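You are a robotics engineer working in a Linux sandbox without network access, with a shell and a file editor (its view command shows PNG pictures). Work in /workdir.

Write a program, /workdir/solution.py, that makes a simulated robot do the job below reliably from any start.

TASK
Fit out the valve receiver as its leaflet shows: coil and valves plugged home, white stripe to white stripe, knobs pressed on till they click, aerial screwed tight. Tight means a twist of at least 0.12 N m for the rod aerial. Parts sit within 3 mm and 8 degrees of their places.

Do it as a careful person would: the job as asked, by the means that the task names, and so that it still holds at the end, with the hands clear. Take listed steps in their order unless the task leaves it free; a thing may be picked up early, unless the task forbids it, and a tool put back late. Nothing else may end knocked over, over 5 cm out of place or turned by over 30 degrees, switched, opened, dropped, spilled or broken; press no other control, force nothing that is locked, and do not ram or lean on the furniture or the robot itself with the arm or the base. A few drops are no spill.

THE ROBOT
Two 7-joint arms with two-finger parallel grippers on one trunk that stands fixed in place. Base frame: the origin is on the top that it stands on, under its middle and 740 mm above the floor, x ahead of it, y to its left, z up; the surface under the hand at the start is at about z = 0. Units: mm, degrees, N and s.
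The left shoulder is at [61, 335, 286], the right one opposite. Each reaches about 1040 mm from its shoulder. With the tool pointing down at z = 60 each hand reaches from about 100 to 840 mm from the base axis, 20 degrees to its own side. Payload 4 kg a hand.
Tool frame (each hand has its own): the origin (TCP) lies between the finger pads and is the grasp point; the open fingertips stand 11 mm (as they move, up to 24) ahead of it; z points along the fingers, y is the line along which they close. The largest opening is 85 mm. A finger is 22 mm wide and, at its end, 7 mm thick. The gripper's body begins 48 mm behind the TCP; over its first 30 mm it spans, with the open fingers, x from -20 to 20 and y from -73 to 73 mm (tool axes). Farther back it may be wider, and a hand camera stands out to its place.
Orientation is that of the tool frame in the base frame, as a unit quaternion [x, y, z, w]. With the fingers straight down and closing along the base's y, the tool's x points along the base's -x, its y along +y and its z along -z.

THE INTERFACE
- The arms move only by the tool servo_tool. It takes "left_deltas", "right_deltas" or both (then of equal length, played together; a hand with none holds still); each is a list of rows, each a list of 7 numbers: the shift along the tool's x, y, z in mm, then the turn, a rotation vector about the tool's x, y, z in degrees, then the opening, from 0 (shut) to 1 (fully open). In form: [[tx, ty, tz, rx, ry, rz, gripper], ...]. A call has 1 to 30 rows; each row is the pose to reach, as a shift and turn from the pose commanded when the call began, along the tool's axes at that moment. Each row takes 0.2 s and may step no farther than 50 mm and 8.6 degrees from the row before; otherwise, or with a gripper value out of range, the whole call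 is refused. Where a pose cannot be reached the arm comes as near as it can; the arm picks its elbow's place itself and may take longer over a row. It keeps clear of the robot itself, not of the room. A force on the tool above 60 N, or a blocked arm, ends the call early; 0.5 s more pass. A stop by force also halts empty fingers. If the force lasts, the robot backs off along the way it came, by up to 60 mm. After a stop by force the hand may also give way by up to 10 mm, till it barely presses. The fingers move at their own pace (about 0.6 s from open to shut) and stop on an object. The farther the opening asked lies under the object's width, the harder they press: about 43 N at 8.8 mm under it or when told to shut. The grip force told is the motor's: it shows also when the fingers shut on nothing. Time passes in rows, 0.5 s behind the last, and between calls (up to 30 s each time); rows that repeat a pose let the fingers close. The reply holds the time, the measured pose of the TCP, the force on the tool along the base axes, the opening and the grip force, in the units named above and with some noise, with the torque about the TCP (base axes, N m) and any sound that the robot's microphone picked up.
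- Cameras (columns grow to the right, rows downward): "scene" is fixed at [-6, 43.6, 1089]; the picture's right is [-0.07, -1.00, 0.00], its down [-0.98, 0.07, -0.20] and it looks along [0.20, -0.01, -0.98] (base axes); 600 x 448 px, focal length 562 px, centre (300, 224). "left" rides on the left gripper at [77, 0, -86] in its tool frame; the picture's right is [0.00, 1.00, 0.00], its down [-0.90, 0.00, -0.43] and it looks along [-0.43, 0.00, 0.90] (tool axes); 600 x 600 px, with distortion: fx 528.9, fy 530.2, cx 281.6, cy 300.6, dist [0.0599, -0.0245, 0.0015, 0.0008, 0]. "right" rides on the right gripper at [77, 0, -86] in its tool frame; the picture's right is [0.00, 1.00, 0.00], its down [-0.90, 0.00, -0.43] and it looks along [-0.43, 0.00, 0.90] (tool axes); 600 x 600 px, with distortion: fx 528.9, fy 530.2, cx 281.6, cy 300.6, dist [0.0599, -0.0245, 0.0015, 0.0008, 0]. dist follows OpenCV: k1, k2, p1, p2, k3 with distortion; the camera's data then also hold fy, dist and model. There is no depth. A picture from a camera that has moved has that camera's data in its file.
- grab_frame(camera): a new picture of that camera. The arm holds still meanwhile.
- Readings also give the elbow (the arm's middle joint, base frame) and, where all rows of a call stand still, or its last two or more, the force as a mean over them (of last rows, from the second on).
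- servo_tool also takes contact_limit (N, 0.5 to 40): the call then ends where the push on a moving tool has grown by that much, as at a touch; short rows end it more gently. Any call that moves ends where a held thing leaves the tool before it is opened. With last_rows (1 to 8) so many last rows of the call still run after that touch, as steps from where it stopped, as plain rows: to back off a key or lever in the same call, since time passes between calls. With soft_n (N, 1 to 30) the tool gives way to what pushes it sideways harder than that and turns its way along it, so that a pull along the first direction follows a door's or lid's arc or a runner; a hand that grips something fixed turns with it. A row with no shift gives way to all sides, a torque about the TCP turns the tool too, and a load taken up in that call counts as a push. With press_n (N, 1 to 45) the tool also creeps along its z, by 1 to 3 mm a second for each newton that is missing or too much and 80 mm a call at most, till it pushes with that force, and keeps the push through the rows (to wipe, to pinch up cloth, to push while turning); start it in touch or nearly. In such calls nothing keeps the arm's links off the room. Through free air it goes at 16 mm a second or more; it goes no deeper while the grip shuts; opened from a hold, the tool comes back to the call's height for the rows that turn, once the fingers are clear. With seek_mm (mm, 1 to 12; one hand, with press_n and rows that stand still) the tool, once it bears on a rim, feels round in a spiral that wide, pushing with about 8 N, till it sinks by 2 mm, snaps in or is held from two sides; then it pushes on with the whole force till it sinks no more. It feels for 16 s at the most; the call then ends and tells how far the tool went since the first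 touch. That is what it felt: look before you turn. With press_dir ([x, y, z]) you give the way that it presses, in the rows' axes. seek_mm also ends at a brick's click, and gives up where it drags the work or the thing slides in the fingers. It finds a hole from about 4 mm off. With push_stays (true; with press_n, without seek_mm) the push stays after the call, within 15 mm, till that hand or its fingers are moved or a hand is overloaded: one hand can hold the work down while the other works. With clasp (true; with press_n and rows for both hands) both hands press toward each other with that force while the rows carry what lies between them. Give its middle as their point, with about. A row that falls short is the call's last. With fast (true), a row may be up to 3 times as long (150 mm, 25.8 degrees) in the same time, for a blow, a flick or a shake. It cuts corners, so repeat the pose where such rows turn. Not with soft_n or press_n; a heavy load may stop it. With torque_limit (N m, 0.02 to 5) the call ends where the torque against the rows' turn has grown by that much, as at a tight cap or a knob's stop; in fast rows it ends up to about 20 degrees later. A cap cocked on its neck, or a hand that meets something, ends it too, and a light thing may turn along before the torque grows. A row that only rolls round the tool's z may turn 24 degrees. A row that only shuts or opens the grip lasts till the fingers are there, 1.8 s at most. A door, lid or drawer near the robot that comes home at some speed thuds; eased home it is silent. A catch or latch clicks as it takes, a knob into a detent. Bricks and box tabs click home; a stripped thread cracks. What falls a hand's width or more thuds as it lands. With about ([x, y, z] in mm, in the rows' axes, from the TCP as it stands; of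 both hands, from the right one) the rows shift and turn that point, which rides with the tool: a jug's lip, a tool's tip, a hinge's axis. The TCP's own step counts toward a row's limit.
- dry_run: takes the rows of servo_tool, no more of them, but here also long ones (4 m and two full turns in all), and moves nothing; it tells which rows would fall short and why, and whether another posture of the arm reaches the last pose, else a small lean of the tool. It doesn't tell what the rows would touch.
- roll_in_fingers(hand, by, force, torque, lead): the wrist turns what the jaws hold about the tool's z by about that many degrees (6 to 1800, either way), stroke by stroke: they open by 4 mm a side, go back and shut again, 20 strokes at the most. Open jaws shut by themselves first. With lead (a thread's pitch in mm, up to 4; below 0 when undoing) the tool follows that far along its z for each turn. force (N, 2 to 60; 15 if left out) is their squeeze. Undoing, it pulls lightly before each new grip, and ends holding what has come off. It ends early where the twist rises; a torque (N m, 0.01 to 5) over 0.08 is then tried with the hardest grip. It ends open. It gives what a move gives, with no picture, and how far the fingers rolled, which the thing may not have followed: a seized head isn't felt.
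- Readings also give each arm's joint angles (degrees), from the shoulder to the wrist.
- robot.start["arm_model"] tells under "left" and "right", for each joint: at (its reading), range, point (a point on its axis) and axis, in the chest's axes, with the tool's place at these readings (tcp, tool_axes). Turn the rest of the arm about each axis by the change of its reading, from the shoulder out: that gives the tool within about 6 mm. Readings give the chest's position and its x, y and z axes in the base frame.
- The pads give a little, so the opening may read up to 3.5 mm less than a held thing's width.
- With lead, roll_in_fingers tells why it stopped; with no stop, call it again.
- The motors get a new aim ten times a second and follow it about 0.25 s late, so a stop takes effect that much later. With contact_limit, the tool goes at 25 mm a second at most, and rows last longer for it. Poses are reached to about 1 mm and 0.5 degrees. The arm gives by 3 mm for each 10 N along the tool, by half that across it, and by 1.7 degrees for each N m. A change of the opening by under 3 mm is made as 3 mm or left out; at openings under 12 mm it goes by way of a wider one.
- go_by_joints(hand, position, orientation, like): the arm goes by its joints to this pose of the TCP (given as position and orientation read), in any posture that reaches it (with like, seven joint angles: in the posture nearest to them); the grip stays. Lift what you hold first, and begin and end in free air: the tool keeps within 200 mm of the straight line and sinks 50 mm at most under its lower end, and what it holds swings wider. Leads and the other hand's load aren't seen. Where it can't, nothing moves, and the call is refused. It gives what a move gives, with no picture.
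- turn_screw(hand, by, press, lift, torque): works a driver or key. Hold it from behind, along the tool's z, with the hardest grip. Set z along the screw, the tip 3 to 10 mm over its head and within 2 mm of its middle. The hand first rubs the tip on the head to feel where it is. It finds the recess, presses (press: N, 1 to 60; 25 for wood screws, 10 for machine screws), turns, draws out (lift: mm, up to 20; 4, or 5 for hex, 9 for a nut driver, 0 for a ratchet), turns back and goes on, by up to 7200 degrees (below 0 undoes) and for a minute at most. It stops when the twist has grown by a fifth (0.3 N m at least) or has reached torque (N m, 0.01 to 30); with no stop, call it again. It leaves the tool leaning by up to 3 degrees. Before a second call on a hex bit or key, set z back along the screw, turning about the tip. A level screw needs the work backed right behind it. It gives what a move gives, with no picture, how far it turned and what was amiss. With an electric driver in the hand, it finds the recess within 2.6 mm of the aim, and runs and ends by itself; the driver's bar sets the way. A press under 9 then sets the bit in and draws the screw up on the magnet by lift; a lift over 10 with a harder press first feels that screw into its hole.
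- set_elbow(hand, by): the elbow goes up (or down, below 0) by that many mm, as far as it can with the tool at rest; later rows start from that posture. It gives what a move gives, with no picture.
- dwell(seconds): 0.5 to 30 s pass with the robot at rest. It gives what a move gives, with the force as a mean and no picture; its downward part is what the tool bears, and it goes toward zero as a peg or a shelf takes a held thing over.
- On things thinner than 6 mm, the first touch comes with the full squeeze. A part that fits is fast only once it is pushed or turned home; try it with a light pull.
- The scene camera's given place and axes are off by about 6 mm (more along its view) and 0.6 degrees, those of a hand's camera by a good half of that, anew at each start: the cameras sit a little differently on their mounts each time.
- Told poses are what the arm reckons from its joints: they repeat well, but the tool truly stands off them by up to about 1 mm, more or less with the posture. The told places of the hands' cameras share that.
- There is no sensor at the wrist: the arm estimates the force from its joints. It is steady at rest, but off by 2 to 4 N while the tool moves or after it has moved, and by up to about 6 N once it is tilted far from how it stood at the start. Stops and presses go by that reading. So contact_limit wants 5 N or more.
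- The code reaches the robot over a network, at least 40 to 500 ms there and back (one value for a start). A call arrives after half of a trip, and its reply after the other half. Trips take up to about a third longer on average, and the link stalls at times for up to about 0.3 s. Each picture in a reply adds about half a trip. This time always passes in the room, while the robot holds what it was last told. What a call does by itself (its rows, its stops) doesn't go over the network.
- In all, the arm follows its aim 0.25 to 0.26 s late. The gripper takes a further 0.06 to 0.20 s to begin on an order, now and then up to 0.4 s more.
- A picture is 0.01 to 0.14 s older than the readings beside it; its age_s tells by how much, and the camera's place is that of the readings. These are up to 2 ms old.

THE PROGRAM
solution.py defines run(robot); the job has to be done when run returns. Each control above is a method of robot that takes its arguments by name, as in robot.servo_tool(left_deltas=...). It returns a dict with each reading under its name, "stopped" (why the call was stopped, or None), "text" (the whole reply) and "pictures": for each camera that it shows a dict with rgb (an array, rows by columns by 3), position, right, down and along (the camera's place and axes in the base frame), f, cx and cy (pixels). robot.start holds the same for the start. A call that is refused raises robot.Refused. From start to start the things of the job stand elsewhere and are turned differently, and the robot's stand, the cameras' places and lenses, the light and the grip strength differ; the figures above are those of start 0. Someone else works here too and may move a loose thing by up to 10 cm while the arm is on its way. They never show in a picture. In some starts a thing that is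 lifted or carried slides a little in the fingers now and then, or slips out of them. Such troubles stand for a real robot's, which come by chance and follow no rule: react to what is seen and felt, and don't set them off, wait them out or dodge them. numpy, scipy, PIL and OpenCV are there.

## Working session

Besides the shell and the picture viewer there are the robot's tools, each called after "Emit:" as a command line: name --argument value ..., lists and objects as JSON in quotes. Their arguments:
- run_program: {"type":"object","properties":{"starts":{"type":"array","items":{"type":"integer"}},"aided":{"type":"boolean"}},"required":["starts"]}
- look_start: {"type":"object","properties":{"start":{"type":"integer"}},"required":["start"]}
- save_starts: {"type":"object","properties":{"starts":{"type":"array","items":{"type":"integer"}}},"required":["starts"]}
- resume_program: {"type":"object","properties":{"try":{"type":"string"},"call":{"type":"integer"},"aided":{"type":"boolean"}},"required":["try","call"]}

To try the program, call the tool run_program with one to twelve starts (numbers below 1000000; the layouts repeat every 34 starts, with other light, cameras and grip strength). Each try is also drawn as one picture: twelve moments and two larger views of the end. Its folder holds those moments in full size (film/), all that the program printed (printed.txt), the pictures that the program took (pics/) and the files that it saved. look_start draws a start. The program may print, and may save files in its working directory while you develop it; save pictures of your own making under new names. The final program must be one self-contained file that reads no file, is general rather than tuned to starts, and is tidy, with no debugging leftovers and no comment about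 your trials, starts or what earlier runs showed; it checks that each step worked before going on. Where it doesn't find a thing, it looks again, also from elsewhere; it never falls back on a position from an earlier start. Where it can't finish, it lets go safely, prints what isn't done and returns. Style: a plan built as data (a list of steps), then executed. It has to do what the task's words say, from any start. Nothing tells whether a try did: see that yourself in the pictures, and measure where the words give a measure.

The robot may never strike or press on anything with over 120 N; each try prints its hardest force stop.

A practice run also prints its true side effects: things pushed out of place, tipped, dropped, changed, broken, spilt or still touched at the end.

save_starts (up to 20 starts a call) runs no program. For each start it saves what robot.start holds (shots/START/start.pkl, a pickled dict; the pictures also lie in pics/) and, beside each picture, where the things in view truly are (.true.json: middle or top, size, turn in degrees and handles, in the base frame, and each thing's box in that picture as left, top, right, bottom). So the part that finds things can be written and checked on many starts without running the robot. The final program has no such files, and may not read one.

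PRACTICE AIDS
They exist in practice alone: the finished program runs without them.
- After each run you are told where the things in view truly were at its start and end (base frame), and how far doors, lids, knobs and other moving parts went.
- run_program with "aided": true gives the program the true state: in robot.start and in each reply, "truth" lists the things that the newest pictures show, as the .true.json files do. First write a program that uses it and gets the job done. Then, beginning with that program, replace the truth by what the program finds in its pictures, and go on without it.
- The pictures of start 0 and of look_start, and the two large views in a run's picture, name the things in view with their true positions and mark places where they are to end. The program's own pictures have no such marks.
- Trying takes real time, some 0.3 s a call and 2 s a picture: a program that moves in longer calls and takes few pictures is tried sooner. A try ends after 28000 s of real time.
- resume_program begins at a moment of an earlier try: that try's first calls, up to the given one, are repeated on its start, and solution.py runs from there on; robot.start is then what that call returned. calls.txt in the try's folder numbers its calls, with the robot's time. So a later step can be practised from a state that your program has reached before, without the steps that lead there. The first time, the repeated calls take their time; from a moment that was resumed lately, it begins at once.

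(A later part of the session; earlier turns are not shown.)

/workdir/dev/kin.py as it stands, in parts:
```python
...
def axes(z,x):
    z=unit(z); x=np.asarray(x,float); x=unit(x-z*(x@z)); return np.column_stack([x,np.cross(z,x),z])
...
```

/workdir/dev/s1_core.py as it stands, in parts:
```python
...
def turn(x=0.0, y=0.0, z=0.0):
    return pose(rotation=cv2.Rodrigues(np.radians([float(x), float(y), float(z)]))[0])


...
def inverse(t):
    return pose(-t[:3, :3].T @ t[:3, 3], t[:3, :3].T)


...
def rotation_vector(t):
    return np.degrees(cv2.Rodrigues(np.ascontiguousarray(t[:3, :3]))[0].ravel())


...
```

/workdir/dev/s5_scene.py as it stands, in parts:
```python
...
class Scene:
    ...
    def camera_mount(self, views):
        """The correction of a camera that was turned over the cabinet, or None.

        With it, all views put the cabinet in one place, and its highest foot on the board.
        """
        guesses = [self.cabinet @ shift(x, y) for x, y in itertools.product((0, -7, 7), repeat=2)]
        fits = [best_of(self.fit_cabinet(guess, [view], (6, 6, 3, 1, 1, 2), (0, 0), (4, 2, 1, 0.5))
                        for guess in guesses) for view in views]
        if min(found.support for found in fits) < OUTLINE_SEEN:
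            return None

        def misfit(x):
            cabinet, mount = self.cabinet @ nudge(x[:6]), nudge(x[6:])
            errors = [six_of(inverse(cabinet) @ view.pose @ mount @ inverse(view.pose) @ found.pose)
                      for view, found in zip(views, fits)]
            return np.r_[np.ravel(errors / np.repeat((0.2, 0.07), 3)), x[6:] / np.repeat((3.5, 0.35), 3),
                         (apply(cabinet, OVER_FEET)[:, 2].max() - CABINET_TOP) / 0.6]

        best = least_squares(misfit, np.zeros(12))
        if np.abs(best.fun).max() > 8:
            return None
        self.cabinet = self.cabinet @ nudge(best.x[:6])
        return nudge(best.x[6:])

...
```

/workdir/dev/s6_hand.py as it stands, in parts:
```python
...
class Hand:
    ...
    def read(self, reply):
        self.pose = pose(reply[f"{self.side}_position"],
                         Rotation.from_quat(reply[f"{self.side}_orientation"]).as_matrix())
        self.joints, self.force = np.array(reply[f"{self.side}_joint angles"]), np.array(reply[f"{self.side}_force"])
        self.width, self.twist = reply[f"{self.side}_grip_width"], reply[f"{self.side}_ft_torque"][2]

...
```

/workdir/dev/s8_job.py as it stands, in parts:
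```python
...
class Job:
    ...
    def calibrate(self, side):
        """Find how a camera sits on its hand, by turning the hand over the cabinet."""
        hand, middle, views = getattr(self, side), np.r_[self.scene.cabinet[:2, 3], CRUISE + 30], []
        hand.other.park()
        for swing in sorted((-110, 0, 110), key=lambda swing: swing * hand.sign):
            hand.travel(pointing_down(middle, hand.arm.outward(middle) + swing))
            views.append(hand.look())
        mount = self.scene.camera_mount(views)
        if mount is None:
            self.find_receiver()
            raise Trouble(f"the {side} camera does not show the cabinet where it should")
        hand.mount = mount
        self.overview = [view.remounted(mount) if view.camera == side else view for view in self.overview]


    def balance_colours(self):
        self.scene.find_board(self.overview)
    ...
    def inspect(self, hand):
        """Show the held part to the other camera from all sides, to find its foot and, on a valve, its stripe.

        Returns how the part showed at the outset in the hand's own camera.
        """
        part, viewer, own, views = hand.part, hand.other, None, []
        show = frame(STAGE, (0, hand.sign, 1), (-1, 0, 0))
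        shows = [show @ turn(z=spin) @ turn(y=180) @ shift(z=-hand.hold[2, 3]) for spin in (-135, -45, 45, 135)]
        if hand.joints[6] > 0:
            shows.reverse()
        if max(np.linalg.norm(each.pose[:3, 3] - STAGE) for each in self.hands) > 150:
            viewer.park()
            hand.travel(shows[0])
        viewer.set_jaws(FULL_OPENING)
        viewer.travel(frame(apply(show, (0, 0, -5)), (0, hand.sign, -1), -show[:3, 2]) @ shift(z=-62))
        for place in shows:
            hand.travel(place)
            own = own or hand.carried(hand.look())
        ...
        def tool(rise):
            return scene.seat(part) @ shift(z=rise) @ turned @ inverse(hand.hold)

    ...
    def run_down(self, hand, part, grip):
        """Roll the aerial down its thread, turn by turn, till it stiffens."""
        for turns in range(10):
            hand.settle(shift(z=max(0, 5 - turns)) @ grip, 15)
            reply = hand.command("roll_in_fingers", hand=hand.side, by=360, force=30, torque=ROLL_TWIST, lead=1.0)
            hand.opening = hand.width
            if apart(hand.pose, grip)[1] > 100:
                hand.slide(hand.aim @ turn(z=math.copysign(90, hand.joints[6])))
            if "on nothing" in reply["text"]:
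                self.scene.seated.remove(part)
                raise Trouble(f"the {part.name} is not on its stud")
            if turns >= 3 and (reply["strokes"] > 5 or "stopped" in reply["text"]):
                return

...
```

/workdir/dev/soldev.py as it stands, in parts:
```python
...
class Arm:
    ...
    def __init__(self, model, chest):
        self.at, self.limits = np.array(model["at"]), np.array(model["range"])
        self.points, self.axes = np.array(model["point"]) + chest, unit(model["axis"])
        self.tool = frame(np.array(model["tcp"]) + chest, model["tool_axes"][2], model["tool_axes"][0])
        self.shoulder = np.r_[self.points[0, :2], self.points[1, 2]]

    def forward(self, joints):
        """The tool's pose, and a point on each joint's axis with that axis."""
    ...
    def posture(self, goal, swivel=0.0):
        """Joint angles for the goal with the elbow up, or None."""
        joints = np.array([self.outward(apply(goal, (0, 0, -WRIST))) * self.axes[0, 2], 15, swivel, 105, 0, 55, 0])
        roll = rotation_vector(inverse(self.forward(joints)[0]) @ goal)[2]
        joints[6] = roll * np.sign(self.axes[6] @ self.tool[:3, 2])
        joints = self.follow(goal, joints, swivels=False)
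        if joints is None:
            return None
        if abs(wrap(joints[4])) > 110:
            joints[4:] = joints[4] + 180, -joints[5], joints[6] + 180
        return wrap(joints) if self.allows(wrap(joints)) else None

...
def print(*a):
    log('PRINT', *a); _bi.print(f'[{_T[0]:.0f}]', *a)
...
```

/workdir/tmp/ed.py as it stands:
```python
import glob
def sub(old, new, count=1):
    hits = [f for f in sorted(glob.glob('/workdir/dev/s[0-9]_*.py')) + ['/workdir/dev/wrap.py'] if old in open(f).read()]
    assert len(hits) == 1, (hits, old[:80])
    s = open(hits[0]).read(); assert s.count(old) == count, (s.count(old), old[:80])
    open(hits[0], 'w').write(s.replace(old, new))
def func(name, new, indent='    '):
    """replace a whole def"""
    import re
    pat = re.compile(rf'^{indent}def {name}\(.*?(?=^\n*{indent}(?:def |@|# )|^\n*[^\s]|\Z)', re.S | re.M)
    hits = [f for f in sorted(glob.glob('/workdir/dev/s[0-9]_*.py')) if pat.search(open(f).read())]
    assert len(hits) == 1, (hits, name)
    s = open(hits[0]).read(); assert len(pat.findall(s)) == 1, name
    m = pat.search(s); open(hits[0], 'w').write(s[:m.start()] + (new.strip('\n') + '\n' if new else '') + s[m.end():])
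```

```bash
cd /workdir/tmp && cat > e74.py <<'E'
from ed import *
sub('''self.overview]


    def balance_colours''','''self.overview]

    def balance_colours''')
sub('np.abs(best.fun).max() > 8','np.abs(best.fun).max() > 10')
sub('''        self.shoulder = np.r_[self.points[0, :2], self.points[1, 2]]
''','''        self.shoulder = np.r_[self.points[0, :2], self.points[1, 2]]
        self.roll_sense = np.sign(self.axes[6] @ self.tool[:3, 2])  # how the last joint turns the tool about its z
''')
sub('''        roll = rotation_vector(inverse(self.forward(joints)[0]) @ goal)[2]
        joints[6] = roll * np.sign(self.axes[6] @ self.tool[:3, 2])
''','''        joints[6] = self.roll_sense * rotation_vector(inverse(self.forward(joints)[0]) @ goal)[2]
''')
sub('''        self.width, self.twist = reply[f"{self.side}_grip_width"], reply[f"{self.side}_ft_torque"][2]''','''        self.width, self.roll = reply[f"{self.side}_grip_width"], self.arm.roll_sense * self.joints[6]''')
sub('turn(z=math.copysign(90, hand.joints[6]))','turn(z=math.copysign(90, -hand.roll))')
sub('''        if hand.joints[6] > 0:
            shows.reverse()''','''        if hand.roll < 0:
            shows.reverse()''')
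sub('''if "on nothing" in reply["text"]:''','''if "nothing" in reply["text"]:''')
E
python e74.py; cd ..; grep -n 'twist' dev/s[0-9]*.py | head; cat dev/exp.py; ls tmp/x*.py dev/*.py; grep -h -o 'roll_.*' runs/0*/log.txt | grep -o 'strokes.*' | sed -E 's/[0-9.]+/N/g' | sort | uniq -c; tmp/L 034 72 1120 1400 220 | grep -v ' pic \|dry' | tail -62
```

```text
dev/s8_job.py:470:        """Turn the aerial on with the full grip till it keeps holding against the twist, then till the fingers slip."""
import os as _os, re as _re
_m = _re.search(r'start(\d+)', _os.getcwd()); _S = int(_m[1]) if _m else globals().get('_FORCE_S', -1)
def x_creep(job, part):
    hand = job.fetch(part)
    for _ in range(2):
        job.inspect(hand); hand.other.park(); hand.park()
def x_flip(job, part):
    global right_way_round
    hand = job.fetch(part); keep = right_way_round
    right_way_round = lambda part, place, views: place
    try:
        hand.hold = part.turned_over(hand.hold); job.hand_over(hand); hand.withdraw(0); job.put_down(hand.other)
    finally: right_way_round = keep
    del job.scene.loose[part]
def x_drop(job, part, where=None):
    while job.holder(part) is None: job.pick_up(part)
    hand = job.holder(part)
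    if where is not None:
        hand.other.park(); p = where(job.scene); hand.travel(hand.raised(pose(np.r_[p[:2], 100] - apply(hand.pose, (0, 0, 0)) * (1, 1, 1)) @ hand.pose, p[2]))
    hand.release(30); hand.withdraw(0); job.left.robot.dwell(seconds=2)
def _plan(*steps): PLAN[3:] = [('x', *s) for s in steps]
P = Job.push_home
dev/ba.py
dev/ba2.py
dev/ba3.py
dev/base.py
dev/e1.py
dev/e10.py
dev/e11.py
dev/e2.py
dev/e3.py
dev/e4.py
dev/e5.py
dev/e6.py
dev/e7.py
dev/e8.py
dev/e9.py
dev/exp.py
dev/fit.py
dev/geo.py
dev/kin.py
dev/lay.py
dev/mk.py
dev/prof.py
dev/rp.py
dev/s1_core.py
dev/s2_shapes.py
dev/s3_things.py
dev/s4_vision.py
dev/s5_scene.py
dev/s6_hand.py
dev/s7_grasp.py
dev/s8_job.py
dev/show.py
dev/sol.py
dev/soldev.py
dev/tv.py
dev/wrap.py
    292 strokes: N
      4 strokes: N stopped: the jaws are shut, and hold nothing
     56 strokes: N stopped: the twist at the wrist rose to the torque asked for
1120.8 #512 servo r [282.6 -188.1 203.3] J [31 8 -2 120 0 60 -1] F [0. 1.4 0.3] w 7.6 45.4 tz 0.11 
1124.4 #513 servo r [282.3 -188.7 185.] J [31 10 -2 122 0 56 -1] F [1.4 -1.3 -2.5] w 7.6 46.2 tz 0.03 {'cl': 5.0} STOP
1125.5 #514 servo r [282.3 -188.7 185.] J [31 10 -2 122 0 56 -1] F [0.5 0.2 0.1] w 7.6 47.0 tz 0.04 {'cl': 5.0} STOP
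1125.5 standing_proud right [0.6 -0.5 5.5 -0. 0.1 110.]
1126.5 #515 servo r [282.4 -187.7 185.] J [31 10 -2 122 0 56 -1] F [-0.6 1.4 -0.1] w 26.0 0.0 tz 0.03 
1127.8 #516 servo r [282.6 -187.9 244.7] J [30 5 -2 115 0 69 -1] F [0.5 1. -1.6] w 26.0 0.0 tz 0.0 
1128.7 #517 servo r [282.6 -187.9 244.5] J [30 5 -2 115 0 69 -1] F [0.7 1.1 -1.7] w 26.0 0.1 tz 0.02 
1130.0 #518 go_by r [281.2 -189.2 241.] J [30 -1 -2 121 0 60 -6] F [0.7 0.5 0.6] w 26.0 0.1 tz 0.16 
1130.0 > run_down right rod aerial
1131.6 #519 servo r [281.2 -189.2 185.6] J [30 4 -2 128 1 48 -6] F [0.8 0.9 -0.1] w 26.0 0.0 tz 0.17 
1163.9 #520 roll_ r [280.4 -190. 183.7] J [24 5 -9 128 2 48 -8] F [-0.5 0.2 -0.1] w 13.7 0.0 tz 0.0 {'by': 360} fingers rolled: 360.0 strokes: 4
1164.9 #521 servo r [281. -189.1 185.2] J [24 4 -9 128 2 48 -8] F [-0.4 0. -0.7] w 13.7 0.2 tz -0.05 
1198.3 #522 roll_ r [280.2 -189.9 183.9] J [21 5 -12 128 2 48 -8] F [-0.2 1.9 -0.3] w 13.7 0.0 tz 0.13 {'by': 360} fingers rolled: 360.0 strokes: 4
1199.4 #523 servo r [281.5 -189.9 183.6] J [21 5 -12 128 2 48 -8] F [-0.4 1.7 -0.4] w 13.7 0.1 tz 0.15 
1233.0 #524 roll_ r [279.6 -190.3 181.9] J [19 5 -14 128 2 48 -8] F [-0.1 0.7 -0.5] w 13.7 0.0 tz 0.08 {'by': 360} fingers rolled: 360.0 strokes: 4
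1234.2 #525 servo r [281.4 -188.8 182.8] J [19 5 -14 128 2 48 -8] F [0.1 -0.1 -0.2] w 13.7 0.1 tz -0.03 
1265.9 #526 roll_ r [279.5 -190.2 181.4] J [18 5 -16 128 3 48 -9] F [0. 1.2 -0.2] w 13.7 0.0 tz 0.04 {'by': 360} fingers rolled: 360.0 strokes: 4
1267.0 #527 servo r [281.3 -189.8 181.3] J [18 5 -16 128 2 47 -8] F [1.2 -0.2 0.] w 13.7 0.0 tz 0.18 
1298.9 #528 roll_ r [279.5 -190.1 179.6] J [17 6 -17 128 3 48 -10] F [1. 0. -0.9] w 13.7 0.0 tz 0.15 {'by': 360} fingers rolled: 360.0 strokes: 4
1300.0 #529 servo r [281.2 -189.7 180.6] J [17 5 -17 128 3 47 -9] F [0.9 -0.1 -1.2] w 13.7 0.0 tz 0.16 
1338.4 #530 roll_ r [279.7 -190.2 178.6] J [16 6 -18 128 3 47 -4] F [0.3 0.9 -0.8] w 13.7 0.1 tz 0.12 {'by': 360} fingers rolled: 333.0 strokes: 5 stopped: the twist at the wrist rose to the torque asked for
1338.4 > tighten right rod aerial
1339.7 #531 servo r [279.7 -190.1 178.6] J [16 6 -18 128 3 47 -4] F [0.1 1. -0.8] w 16.7 0.1 tz 0.14 
1341.1 #532 servo r [281. -189.2 180.9] J [15 5 -19 128 3 47 11] F [-0.1 -0.1 -0.1] w 16.7 0.1 tz 0.08 
1342.3 #533 servo r [280.7 -189.1 180.9] J [15 5 -19 128 3 47 11] F [-1.2 0.5 0.1] w 7.6 47.1 tz 0.12 
1343.3 #534 servo r [280.7 -189.1 180.9] J [15 5 -19 128 3 47 8] F [-0.2 0.9 -0.8] w 7.6 46.6 tz -0.18 {'torque_limit': 0.15} stopped in row 2 (right hand): the torque grew by the amount asked; the commanded pose is now 
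1344.5 #535 servo r [280.7 -189.1 180.9] J [15 5 -19 128 3 47 8] F [0.2 0.3 -1.] w 16.7 0.0 tz -0.01 
1345.5 #536 servo r [280.7 -189.1 180.8] J [15 5 -19 128 3 47 11] F [0.2 0.9 0.1] w 16.7 0.0 tz 0.12 
1346.6 #537 servo r [280.7 -189. 180.7] J [15 5 -19 128 3 47 11] F [-0.3 1. 0.2] w 7.2 45.8 tz 0.14 
1347.6 #538 servo r [280.8 -189. 180.7] J [15 5 -19 128 3 47 9] F [0.7 0.7 -0.8] w 7.2 45.3 tz -0.17 {'torque_limit': 0.15} stopped in row 2 (right hand): the torque grew by the amount asked; the commanded pose is now th
1348.6 #539 servo r [280.8 -189. 180.6] J [15 5 -19 128 3 47 9] F [0.6 0.3 -0.7] w 16.7 0.0 tz -0.02 
1349.6 #540 servo r [280.8 -189. 180.6] J [15 5 -19 128 3 47 11] F [0.2 0.9 -1.6] w 16.7 0.0 tz 0.07 
1350.9 #541 servo r [280.8 -188.9 180.5] J [15 5 -19 128 3 47 11] F [0. 0.8 -1.6] w 7.2 46.1 tz 0.02 
1351.8 #542 servo r [280.7 -189. 180.5] J [15 5 -19 128 2 47 11] F [-0.3 1.5 -0.2] w 7.2 46.5 tz 0.14 {'torque_limit': 0.15} stopped in row 2 (right hand): the torque grew by the amount asked; the commanded pose is now t
1352.8 #543 servo r [280.7 -189.1 180.4] J [15 5 -19 128 3 47 11] F [0. 1.1 -0.4] w 16.7 0.1 tz 0.11 
1354.1 #544 servo r [280.5 -189.1 180.1] J [15 5 -19 128 2 47 11] F [-0.1 1.4 -0.2] w 7.2 46.2 tz 0.13 
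1356.3 #545 servo r [281.2 -189.6 180.2] J [18 5 -15 128 2 47 -28] F [2. -4.4 -0.2] w 7.2 46.4 tz 0.18 
1358.0 #546 servo r [281.2 -189.7 180.2] J [18 5 -15 128 2 47 -28] F [0.4 -0.1 -0.7] w 16.7 0.0 tz -0.06 
1360.2 #547 servo r [280.5 -188.8 180.] J [15 5 -19 128 3 47 11] F [0.7 -0.5 -1.7] w 16.7 0.0 tz 0.2 
1361.3 #548 servo r [280.7 -188.9 180.8] J [15 5 -19 128 3 47 11] F [1.2 -1.3 -2.3] w 7.2 46.6 tz 0.09 
1363.5 #549 servo r [281.3 -189.8 180.7] J [18 5 -15 128 2 47 -28] F [4.4 -2.7 -1.4] w 7.2 45.9 tz 0.33 
1365.2 #550 servo r [281.3 -189.8 180.6] J [18 5 -15 128 2 47 -28] F [0.8 1.4 -1.5] w 24.9 0.0 tz 0.09 
1366.4 #551 servo r [280. -189.1 244.] J [17 -1 -15 120 0 61 -25] F [-0.9 1.1 -0.5] w 24.9 0.0 tz 0.08 
1366.4 > clear_hands 
1367.6 #552 servo r [280.6 -189. 303.6] J [16 -5 -14 112 -1 73 -24] F [-0.3 0.3 -0.4] w 24.9 0.2 tz 0.01 
1370.7 #553 go_by r [282.2 -486.3 330.] J [-34 -5 1 107 0 78 0] F [-1.1 -0.6 -0.1] w 24.9 0.0 tz 0.26 
1370.7 PRINT The receiver is fitted out.ls: cannot access 'tmp/x*.py': No such file or directory
```

```bash
cd /workdir && cat > solution.py <<'E'
import numpy as np
from scipy.spatial.transform import Rotation as R
def run(robot):
    st=[robot.start]
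    def P(): return np.array(st[0]['right_position']),R.from_quat(st[0]['right_orientation']).as_matrix()
    def go(d,rz=0,n=4,label='',**k):
        p,M=P(); v=M.T@np.array(d,float)
        rows=[[*map(float,v*min(i,n)/n),0,0,rz*min(i,n)/n,0] for i in range(1,n+4)]
        st[0]=r=robot.servo_tool(right_deltas=rows,**k)
        if label: print(label,r['right_position'],r.get('right_mean force',r['right_force']),r['right_grip_width'],'STOP' if r['stopped'] else '',r['text'].partition('heard')[2][:40])
    p0,_=P(); p0=p0+(-0.8,-0.9,0)
    for off in (4,3,2,1,0):
        print('offset',off)
        go(p0+(off,0,-8)-P()[0])
        go((0,0,-16),n=11,contact_limit=5,label=' touch')
        go((0,0,-1),n=1,label=' press')
        go((0,0,-0.4),rz=140,n=8,label=' turned')
        go((0,0,1.5),n=2,label=' up1.5')
        go((0,0,1.5),n=2,label=' up1.5')
        go((0,0,1.5),n=2,label=' up1.5')
        if st[0]['right_force'][2]<-3: break
        go((0,0,8),n=8,contact_limit=6,label=' up8')
        if st[0]['stopped']: break
        go((0,0,0),rz=-140,n=8)
E
```

```text
(no output)
```

Emit:
resume_program --try "034_start72" --call 512

```text
start 72: the program ran to its end; ended at 1155 s after 16 calls; force stops 0; side effects: vr aerial is still touched; picture: runs/035_start72/film.png
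truly, at the start (base frame, mm): receiver cabinet middle [328.0, -68.0, 49.0], turned -93.0 degrees; green coil middle [442.0, -110.0, 25.0], turned 3.0 degrees; red valve middle [206.0, 26.0, 24.0], turned -160.0 degrees; gold valve middle [230.0, -374.0, 24.0], turned 89.0 degrees; silver valve middle [455.0, 211.0, 26.0], turned 45.0 degrees; clear valve middle [331.0, 300.0, 26.0], turned 28.0 degrees; small cream knob middle [416.0, 265.0, 19.0], turned -67.0 degrees; large orange knob middle [393.0, -395.0, 19.0], turned 22.0 degrees; rod aerial middle [224.0, -308.0, 88.0], turned 87.0 degrees; valve receiver leaflet middle [639.0, -85.0, 133.0], turned -87.0 degrees; beige work board middle [318.0, -68.0, 17.0], turned -93.0 degrees
truly, at the end (base frame, mm): receiver cabinet middle [330.0, -69.0, 50.0], turned -93.0 degrees; green coil middle [373.0, 53.0, 120.0], turned -93.0 degrees; red valve middle [369.0, -9.0, 125.0], turned -93.0 degrees; gold valve middle [366.0, -70.0, 126.0], turned -93.0 degrees; silver valve middle [362.0, -132.0, 130.0], turned -93.0 degrees; clear valve middle [358.0, -194.0, 134.0], turned -93.0 degrees; small cream knob middle [301.0, 33.0, 89.0], turned 110.0 degrees; large orange knob middle [293.0, -96.0, 89.0], turned 135.0 degrees; rod aerial middle [285.0, -190.0, 150.0], turned -102.0 degrees; beige work board middle [318.0, -68.0, 17.0], turned -93.0 degrees; valve receiver leaflet middle [639.0, -85.0, 133.0], turned -87.0 degrees
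offset 4
 touch [286.1, -189.1, 185.5] [0.4, 0.5, -0.4] 7.6 STOP 
 press [286.3, -189.0, 185.5] [0.17, 0.31, 2.44] 7.6  
 turned [286.2, -188.5, 184.2] [-0.04, 0.81, -0.79] 7.6  
 up1.5 [285.9, -188.6, 185.4] [0.02, 1.15, -1.21] 7.6  
 up1.5 [286.0, -188.7, 187.2] [-0.34, 1.21, -1.61] 7.6  
 up1.5 [286.0, -188.8, 188.5] [-0.12, 0.48, -1.67] 7.6  
 up8 [286.2, -189.2, 196.6] [0.0, -0.09, -2.91] 7.6  
offset 3
 touch [283.1, -189.0, 185.2] [-1.2, 1.4, -2.8] 7.6 STOP 
 press [283.2, -189.0, 185.2] [-4.14, 1.17, 0.6] 7.6  
 turned [284.1, -190.6, 186.4] [-9.93, -5.74, 9.06] 8.0  
 up1.5 [284.6, -190.5, 186.6] [-7.54, -5.83, 4.99] 7.6  
 up1.5 [285.0, -190.5, 186.8] [-5.85, -5.49, 1.75] 7.6  
 up1.5 [285.5, -190.7, 187.2] [-3.71, -4.19, -3.52] 7.6
```

```bash
cd /workdir && cat > solution.py <<'E'
import numpy as np
from scipy.spatial.transform import Rotation as R
def run(robot):
    st=[robot.start]
    def P(): return np.array(st[0]['right_position']),R.from_quat(st[0]['right_orientation']).as_matrix()
    def go(d,rz=0,n=4,label='',g=0,**k):
        p,M=P(); v=M.T@np.array(d,float)
        rows=[[*map(float,v*min(i,n)/n),0,0,rz*min(i,n)/n,g] for i in range(1,n+4)]
        st[0]=r=robot.servo_tool(right_deltas=rows,**k); p,M=P()
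        if label: print(label,r['right_position'],np.round(p+99*M[:,2],1),r.get('right_mean force',r['right_force']),r['right_ft_torque'],r['right_grip_width'],'STOP' if r['stopped'] else '',r['text'].partition('heard')[2][:40])
    p0,_=P(); p0=p0+(-0.8,-0.9,0)
    go(p0+(4,0,-8)-P()[0])
    go((0,0,-16),n=11,contact_limit=5,label=' touch')
    go((0,0,-0.4),n=1,label=' press')
    for i in range(9): go((-0.6,0,0),n=1,label=' in')
    for i in range(7): go((0.6,0,0),n=1,label=' out')
    go((0,0,0),g=0.3,label='open'); go((0,0,70),g=0.3); robot.dwell(seconds=2)
E
```

```text
(no output)
```

Emit:
resume_program --try "034_start72" --call 512

```text
start 72: the program ran to its end; ended at 1157 s after 22 calls; force stops 0; side effects: none; picture: runs/036_start72/film.png
truly, at the start (base frame, mm): receiver cabinet middle [328.0, -68.0, 49.0], turned -93.0 degrees; green coil middle [442.0, -110.0, 25.0], turned 3.0 degrees; red valve middle [206.0, 26.0, 24.0], turned -160.0 degrees; gold valve middle [230.0, -374.0, 24.0], turned 89.0 degrees; silver valve middle [455.0, 211.0, 26.0], turned 45.0 degrees; clear valve middle [331.0, 300.0, 26.0], turned 28.0 degrees; small cream knob middle [416.0, 265.0, 19.0], turned -67.0 degrees; large orange knob middle [393.0, -395.0, 19.0], turned 22.0 degrees; rod aerial middle [224.0, -308.0, 88.0], turned 87.0 degrees; valve receiver leaflet middle [639.0, -85.0, 133.0], turned -87.0 degrees; beige work board middle [318.0, -68.0, 17.0], turned -93.0 degrees
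truly, at the end (base frame, mm): receiver cabinet middle [328.0, -69.0, 49.0], turned -93.0 degrees; green coil middle [370.0, 53.0, 119.0], turned -93.0 degrees; red valve middle [366.0, -9.0, 124.0], turned -93.0 degrees; gold valve middle [362.0, -70.0, 125.0], turned -93.0 degrees; silver valve middle [359.0, -132.0, 129.0], turned -93.0 degrees; clear valve middle [355.0, -194.0, 133.0], turned -93.0 degrees; small cream knob middle [298.0, 33.0, 86.0], turned 110.0 degrees; large orange knob middle [291.0, -96.0, 86.0], turned 135.0 degrees; rod aerial middle [281.0, -190.0, 148.0], turned 108.0 degrees; beige work board middle [318.0, -68.0, 17.0], turned -93.0 degrees; valve receiver leaflet middle [639.0, -85.0, 133.0], turned -87.0 degrees
 touch [286.1, -189.1, 185.5] [ 274.1 -196.6   87.5] [0.4, 0.5, -0.4] [0.08, -0.06, 0.05] 7.6 STOP 
 press [286.3, -189.0, 185.5] [ 274.3 -196.5   87.5] [0.35, 0.47, -0.25] [0.08, -0.03, 0.05] 7.6  
 in [285.4, -189.1, 185.5] [ 273.5 -196.5   87.5] [0.8, 1.19, -1.16] [0.0, -0.06, 0.08] 7.6  
 in [285.4, -189.2, 185.5] [ 273.5 -196.6   87.5] [0.79, 1.31, -1.08] [0.0, 0.0, 0.07] 7.6  
 in [282.8, -188.9, 185.0] [ 270.8 -196.4   87. ] [-2.83, 1.58, -1.52] [0.17, -0.11, 0.04] 7.6  
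 in [282.8, -188.9, 185.0] [ 270.8 -196.4   87. ] [-2.53, 0.74, -0.37] [0.2, -0.08, 0.04] 7.6  
 in [282.8, -188.9, 185.0] [ 270.9 -196.2   87. ] [-0.56, 0.55, -0.89] [0.16, -0.05, 0.04] 7.6  
 in [282.8, -188.9, 185.0] [ 270.9 -196.2   87. ] [-0.32, 0.47, -0.9] [0.16, -0.05, 0.01] 7.6  
 in [282.6, -188.9, 185.0] [ 270.9 -196.3   87. ] [2.27, 0.38, -1.11] [0.08, -0.04, 0.05] 7.6  
 in [282.6, -188.9, 185.0] [ 270.9 -196.3   87. ] [2.58, 0.36, -1.05] [0.1, -0.05, 0.06] 7.6  
 in [282.5, -188.9, 185.0] [ 270.8 -196.3   87. ] [4.94, 0.22, -1.63] [0.07, -0.04, 0.06] 7.6  
 out [282.5, -188.9, 185.0] [ 270.8 -196.3   87. ] [2.94, 0.28, -1.12] [0.11, -0.04, 0.05] 7.6  
 out [282.5, -188.9, 185.0] [ 270.8 -196.3   87. ] [2.88, 0.3, -1.15] [0.14, -0.04, 0.07] 7.6  
 out [282.6, -188.9, 185.0] [ 270.7 -196.3   87. ] [0.78, 0.41, -0.62] [0.13, -0.06, 0.04] 7.6  
 out [282.6, -188.9, 185.0] [ 270.7 -196.3   87. ] [0.54, 0.4, -0.64] [0.12, -0.06, 0.05] 7.6  
 out [282.8, -188.9, 185.0] [ 270.7 -196.2   87. ] [-3.14, 0.18, 0.06] [0.17, -0.11, 0.12] 7.6  
 out [282.8, -188.9, 185.0] [ 270.7 -196.2   87. ] [-5.52, 0.27, 0.63] [0.15, -0.13, 0.1] 7.6  
 out [282.9, -188.9, 185.0] [ 270.8 -196.2   87. ] [-5.51, 0.27, 0.59] [0.14, -0.14, 0.13] 7.6  
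open [282.7, -188.9, 185.0] [ 270.6 -196.2   87. ] [-0.75, 0.21, -0.53] [0.15, -0.12, 0.12] 26.0
```

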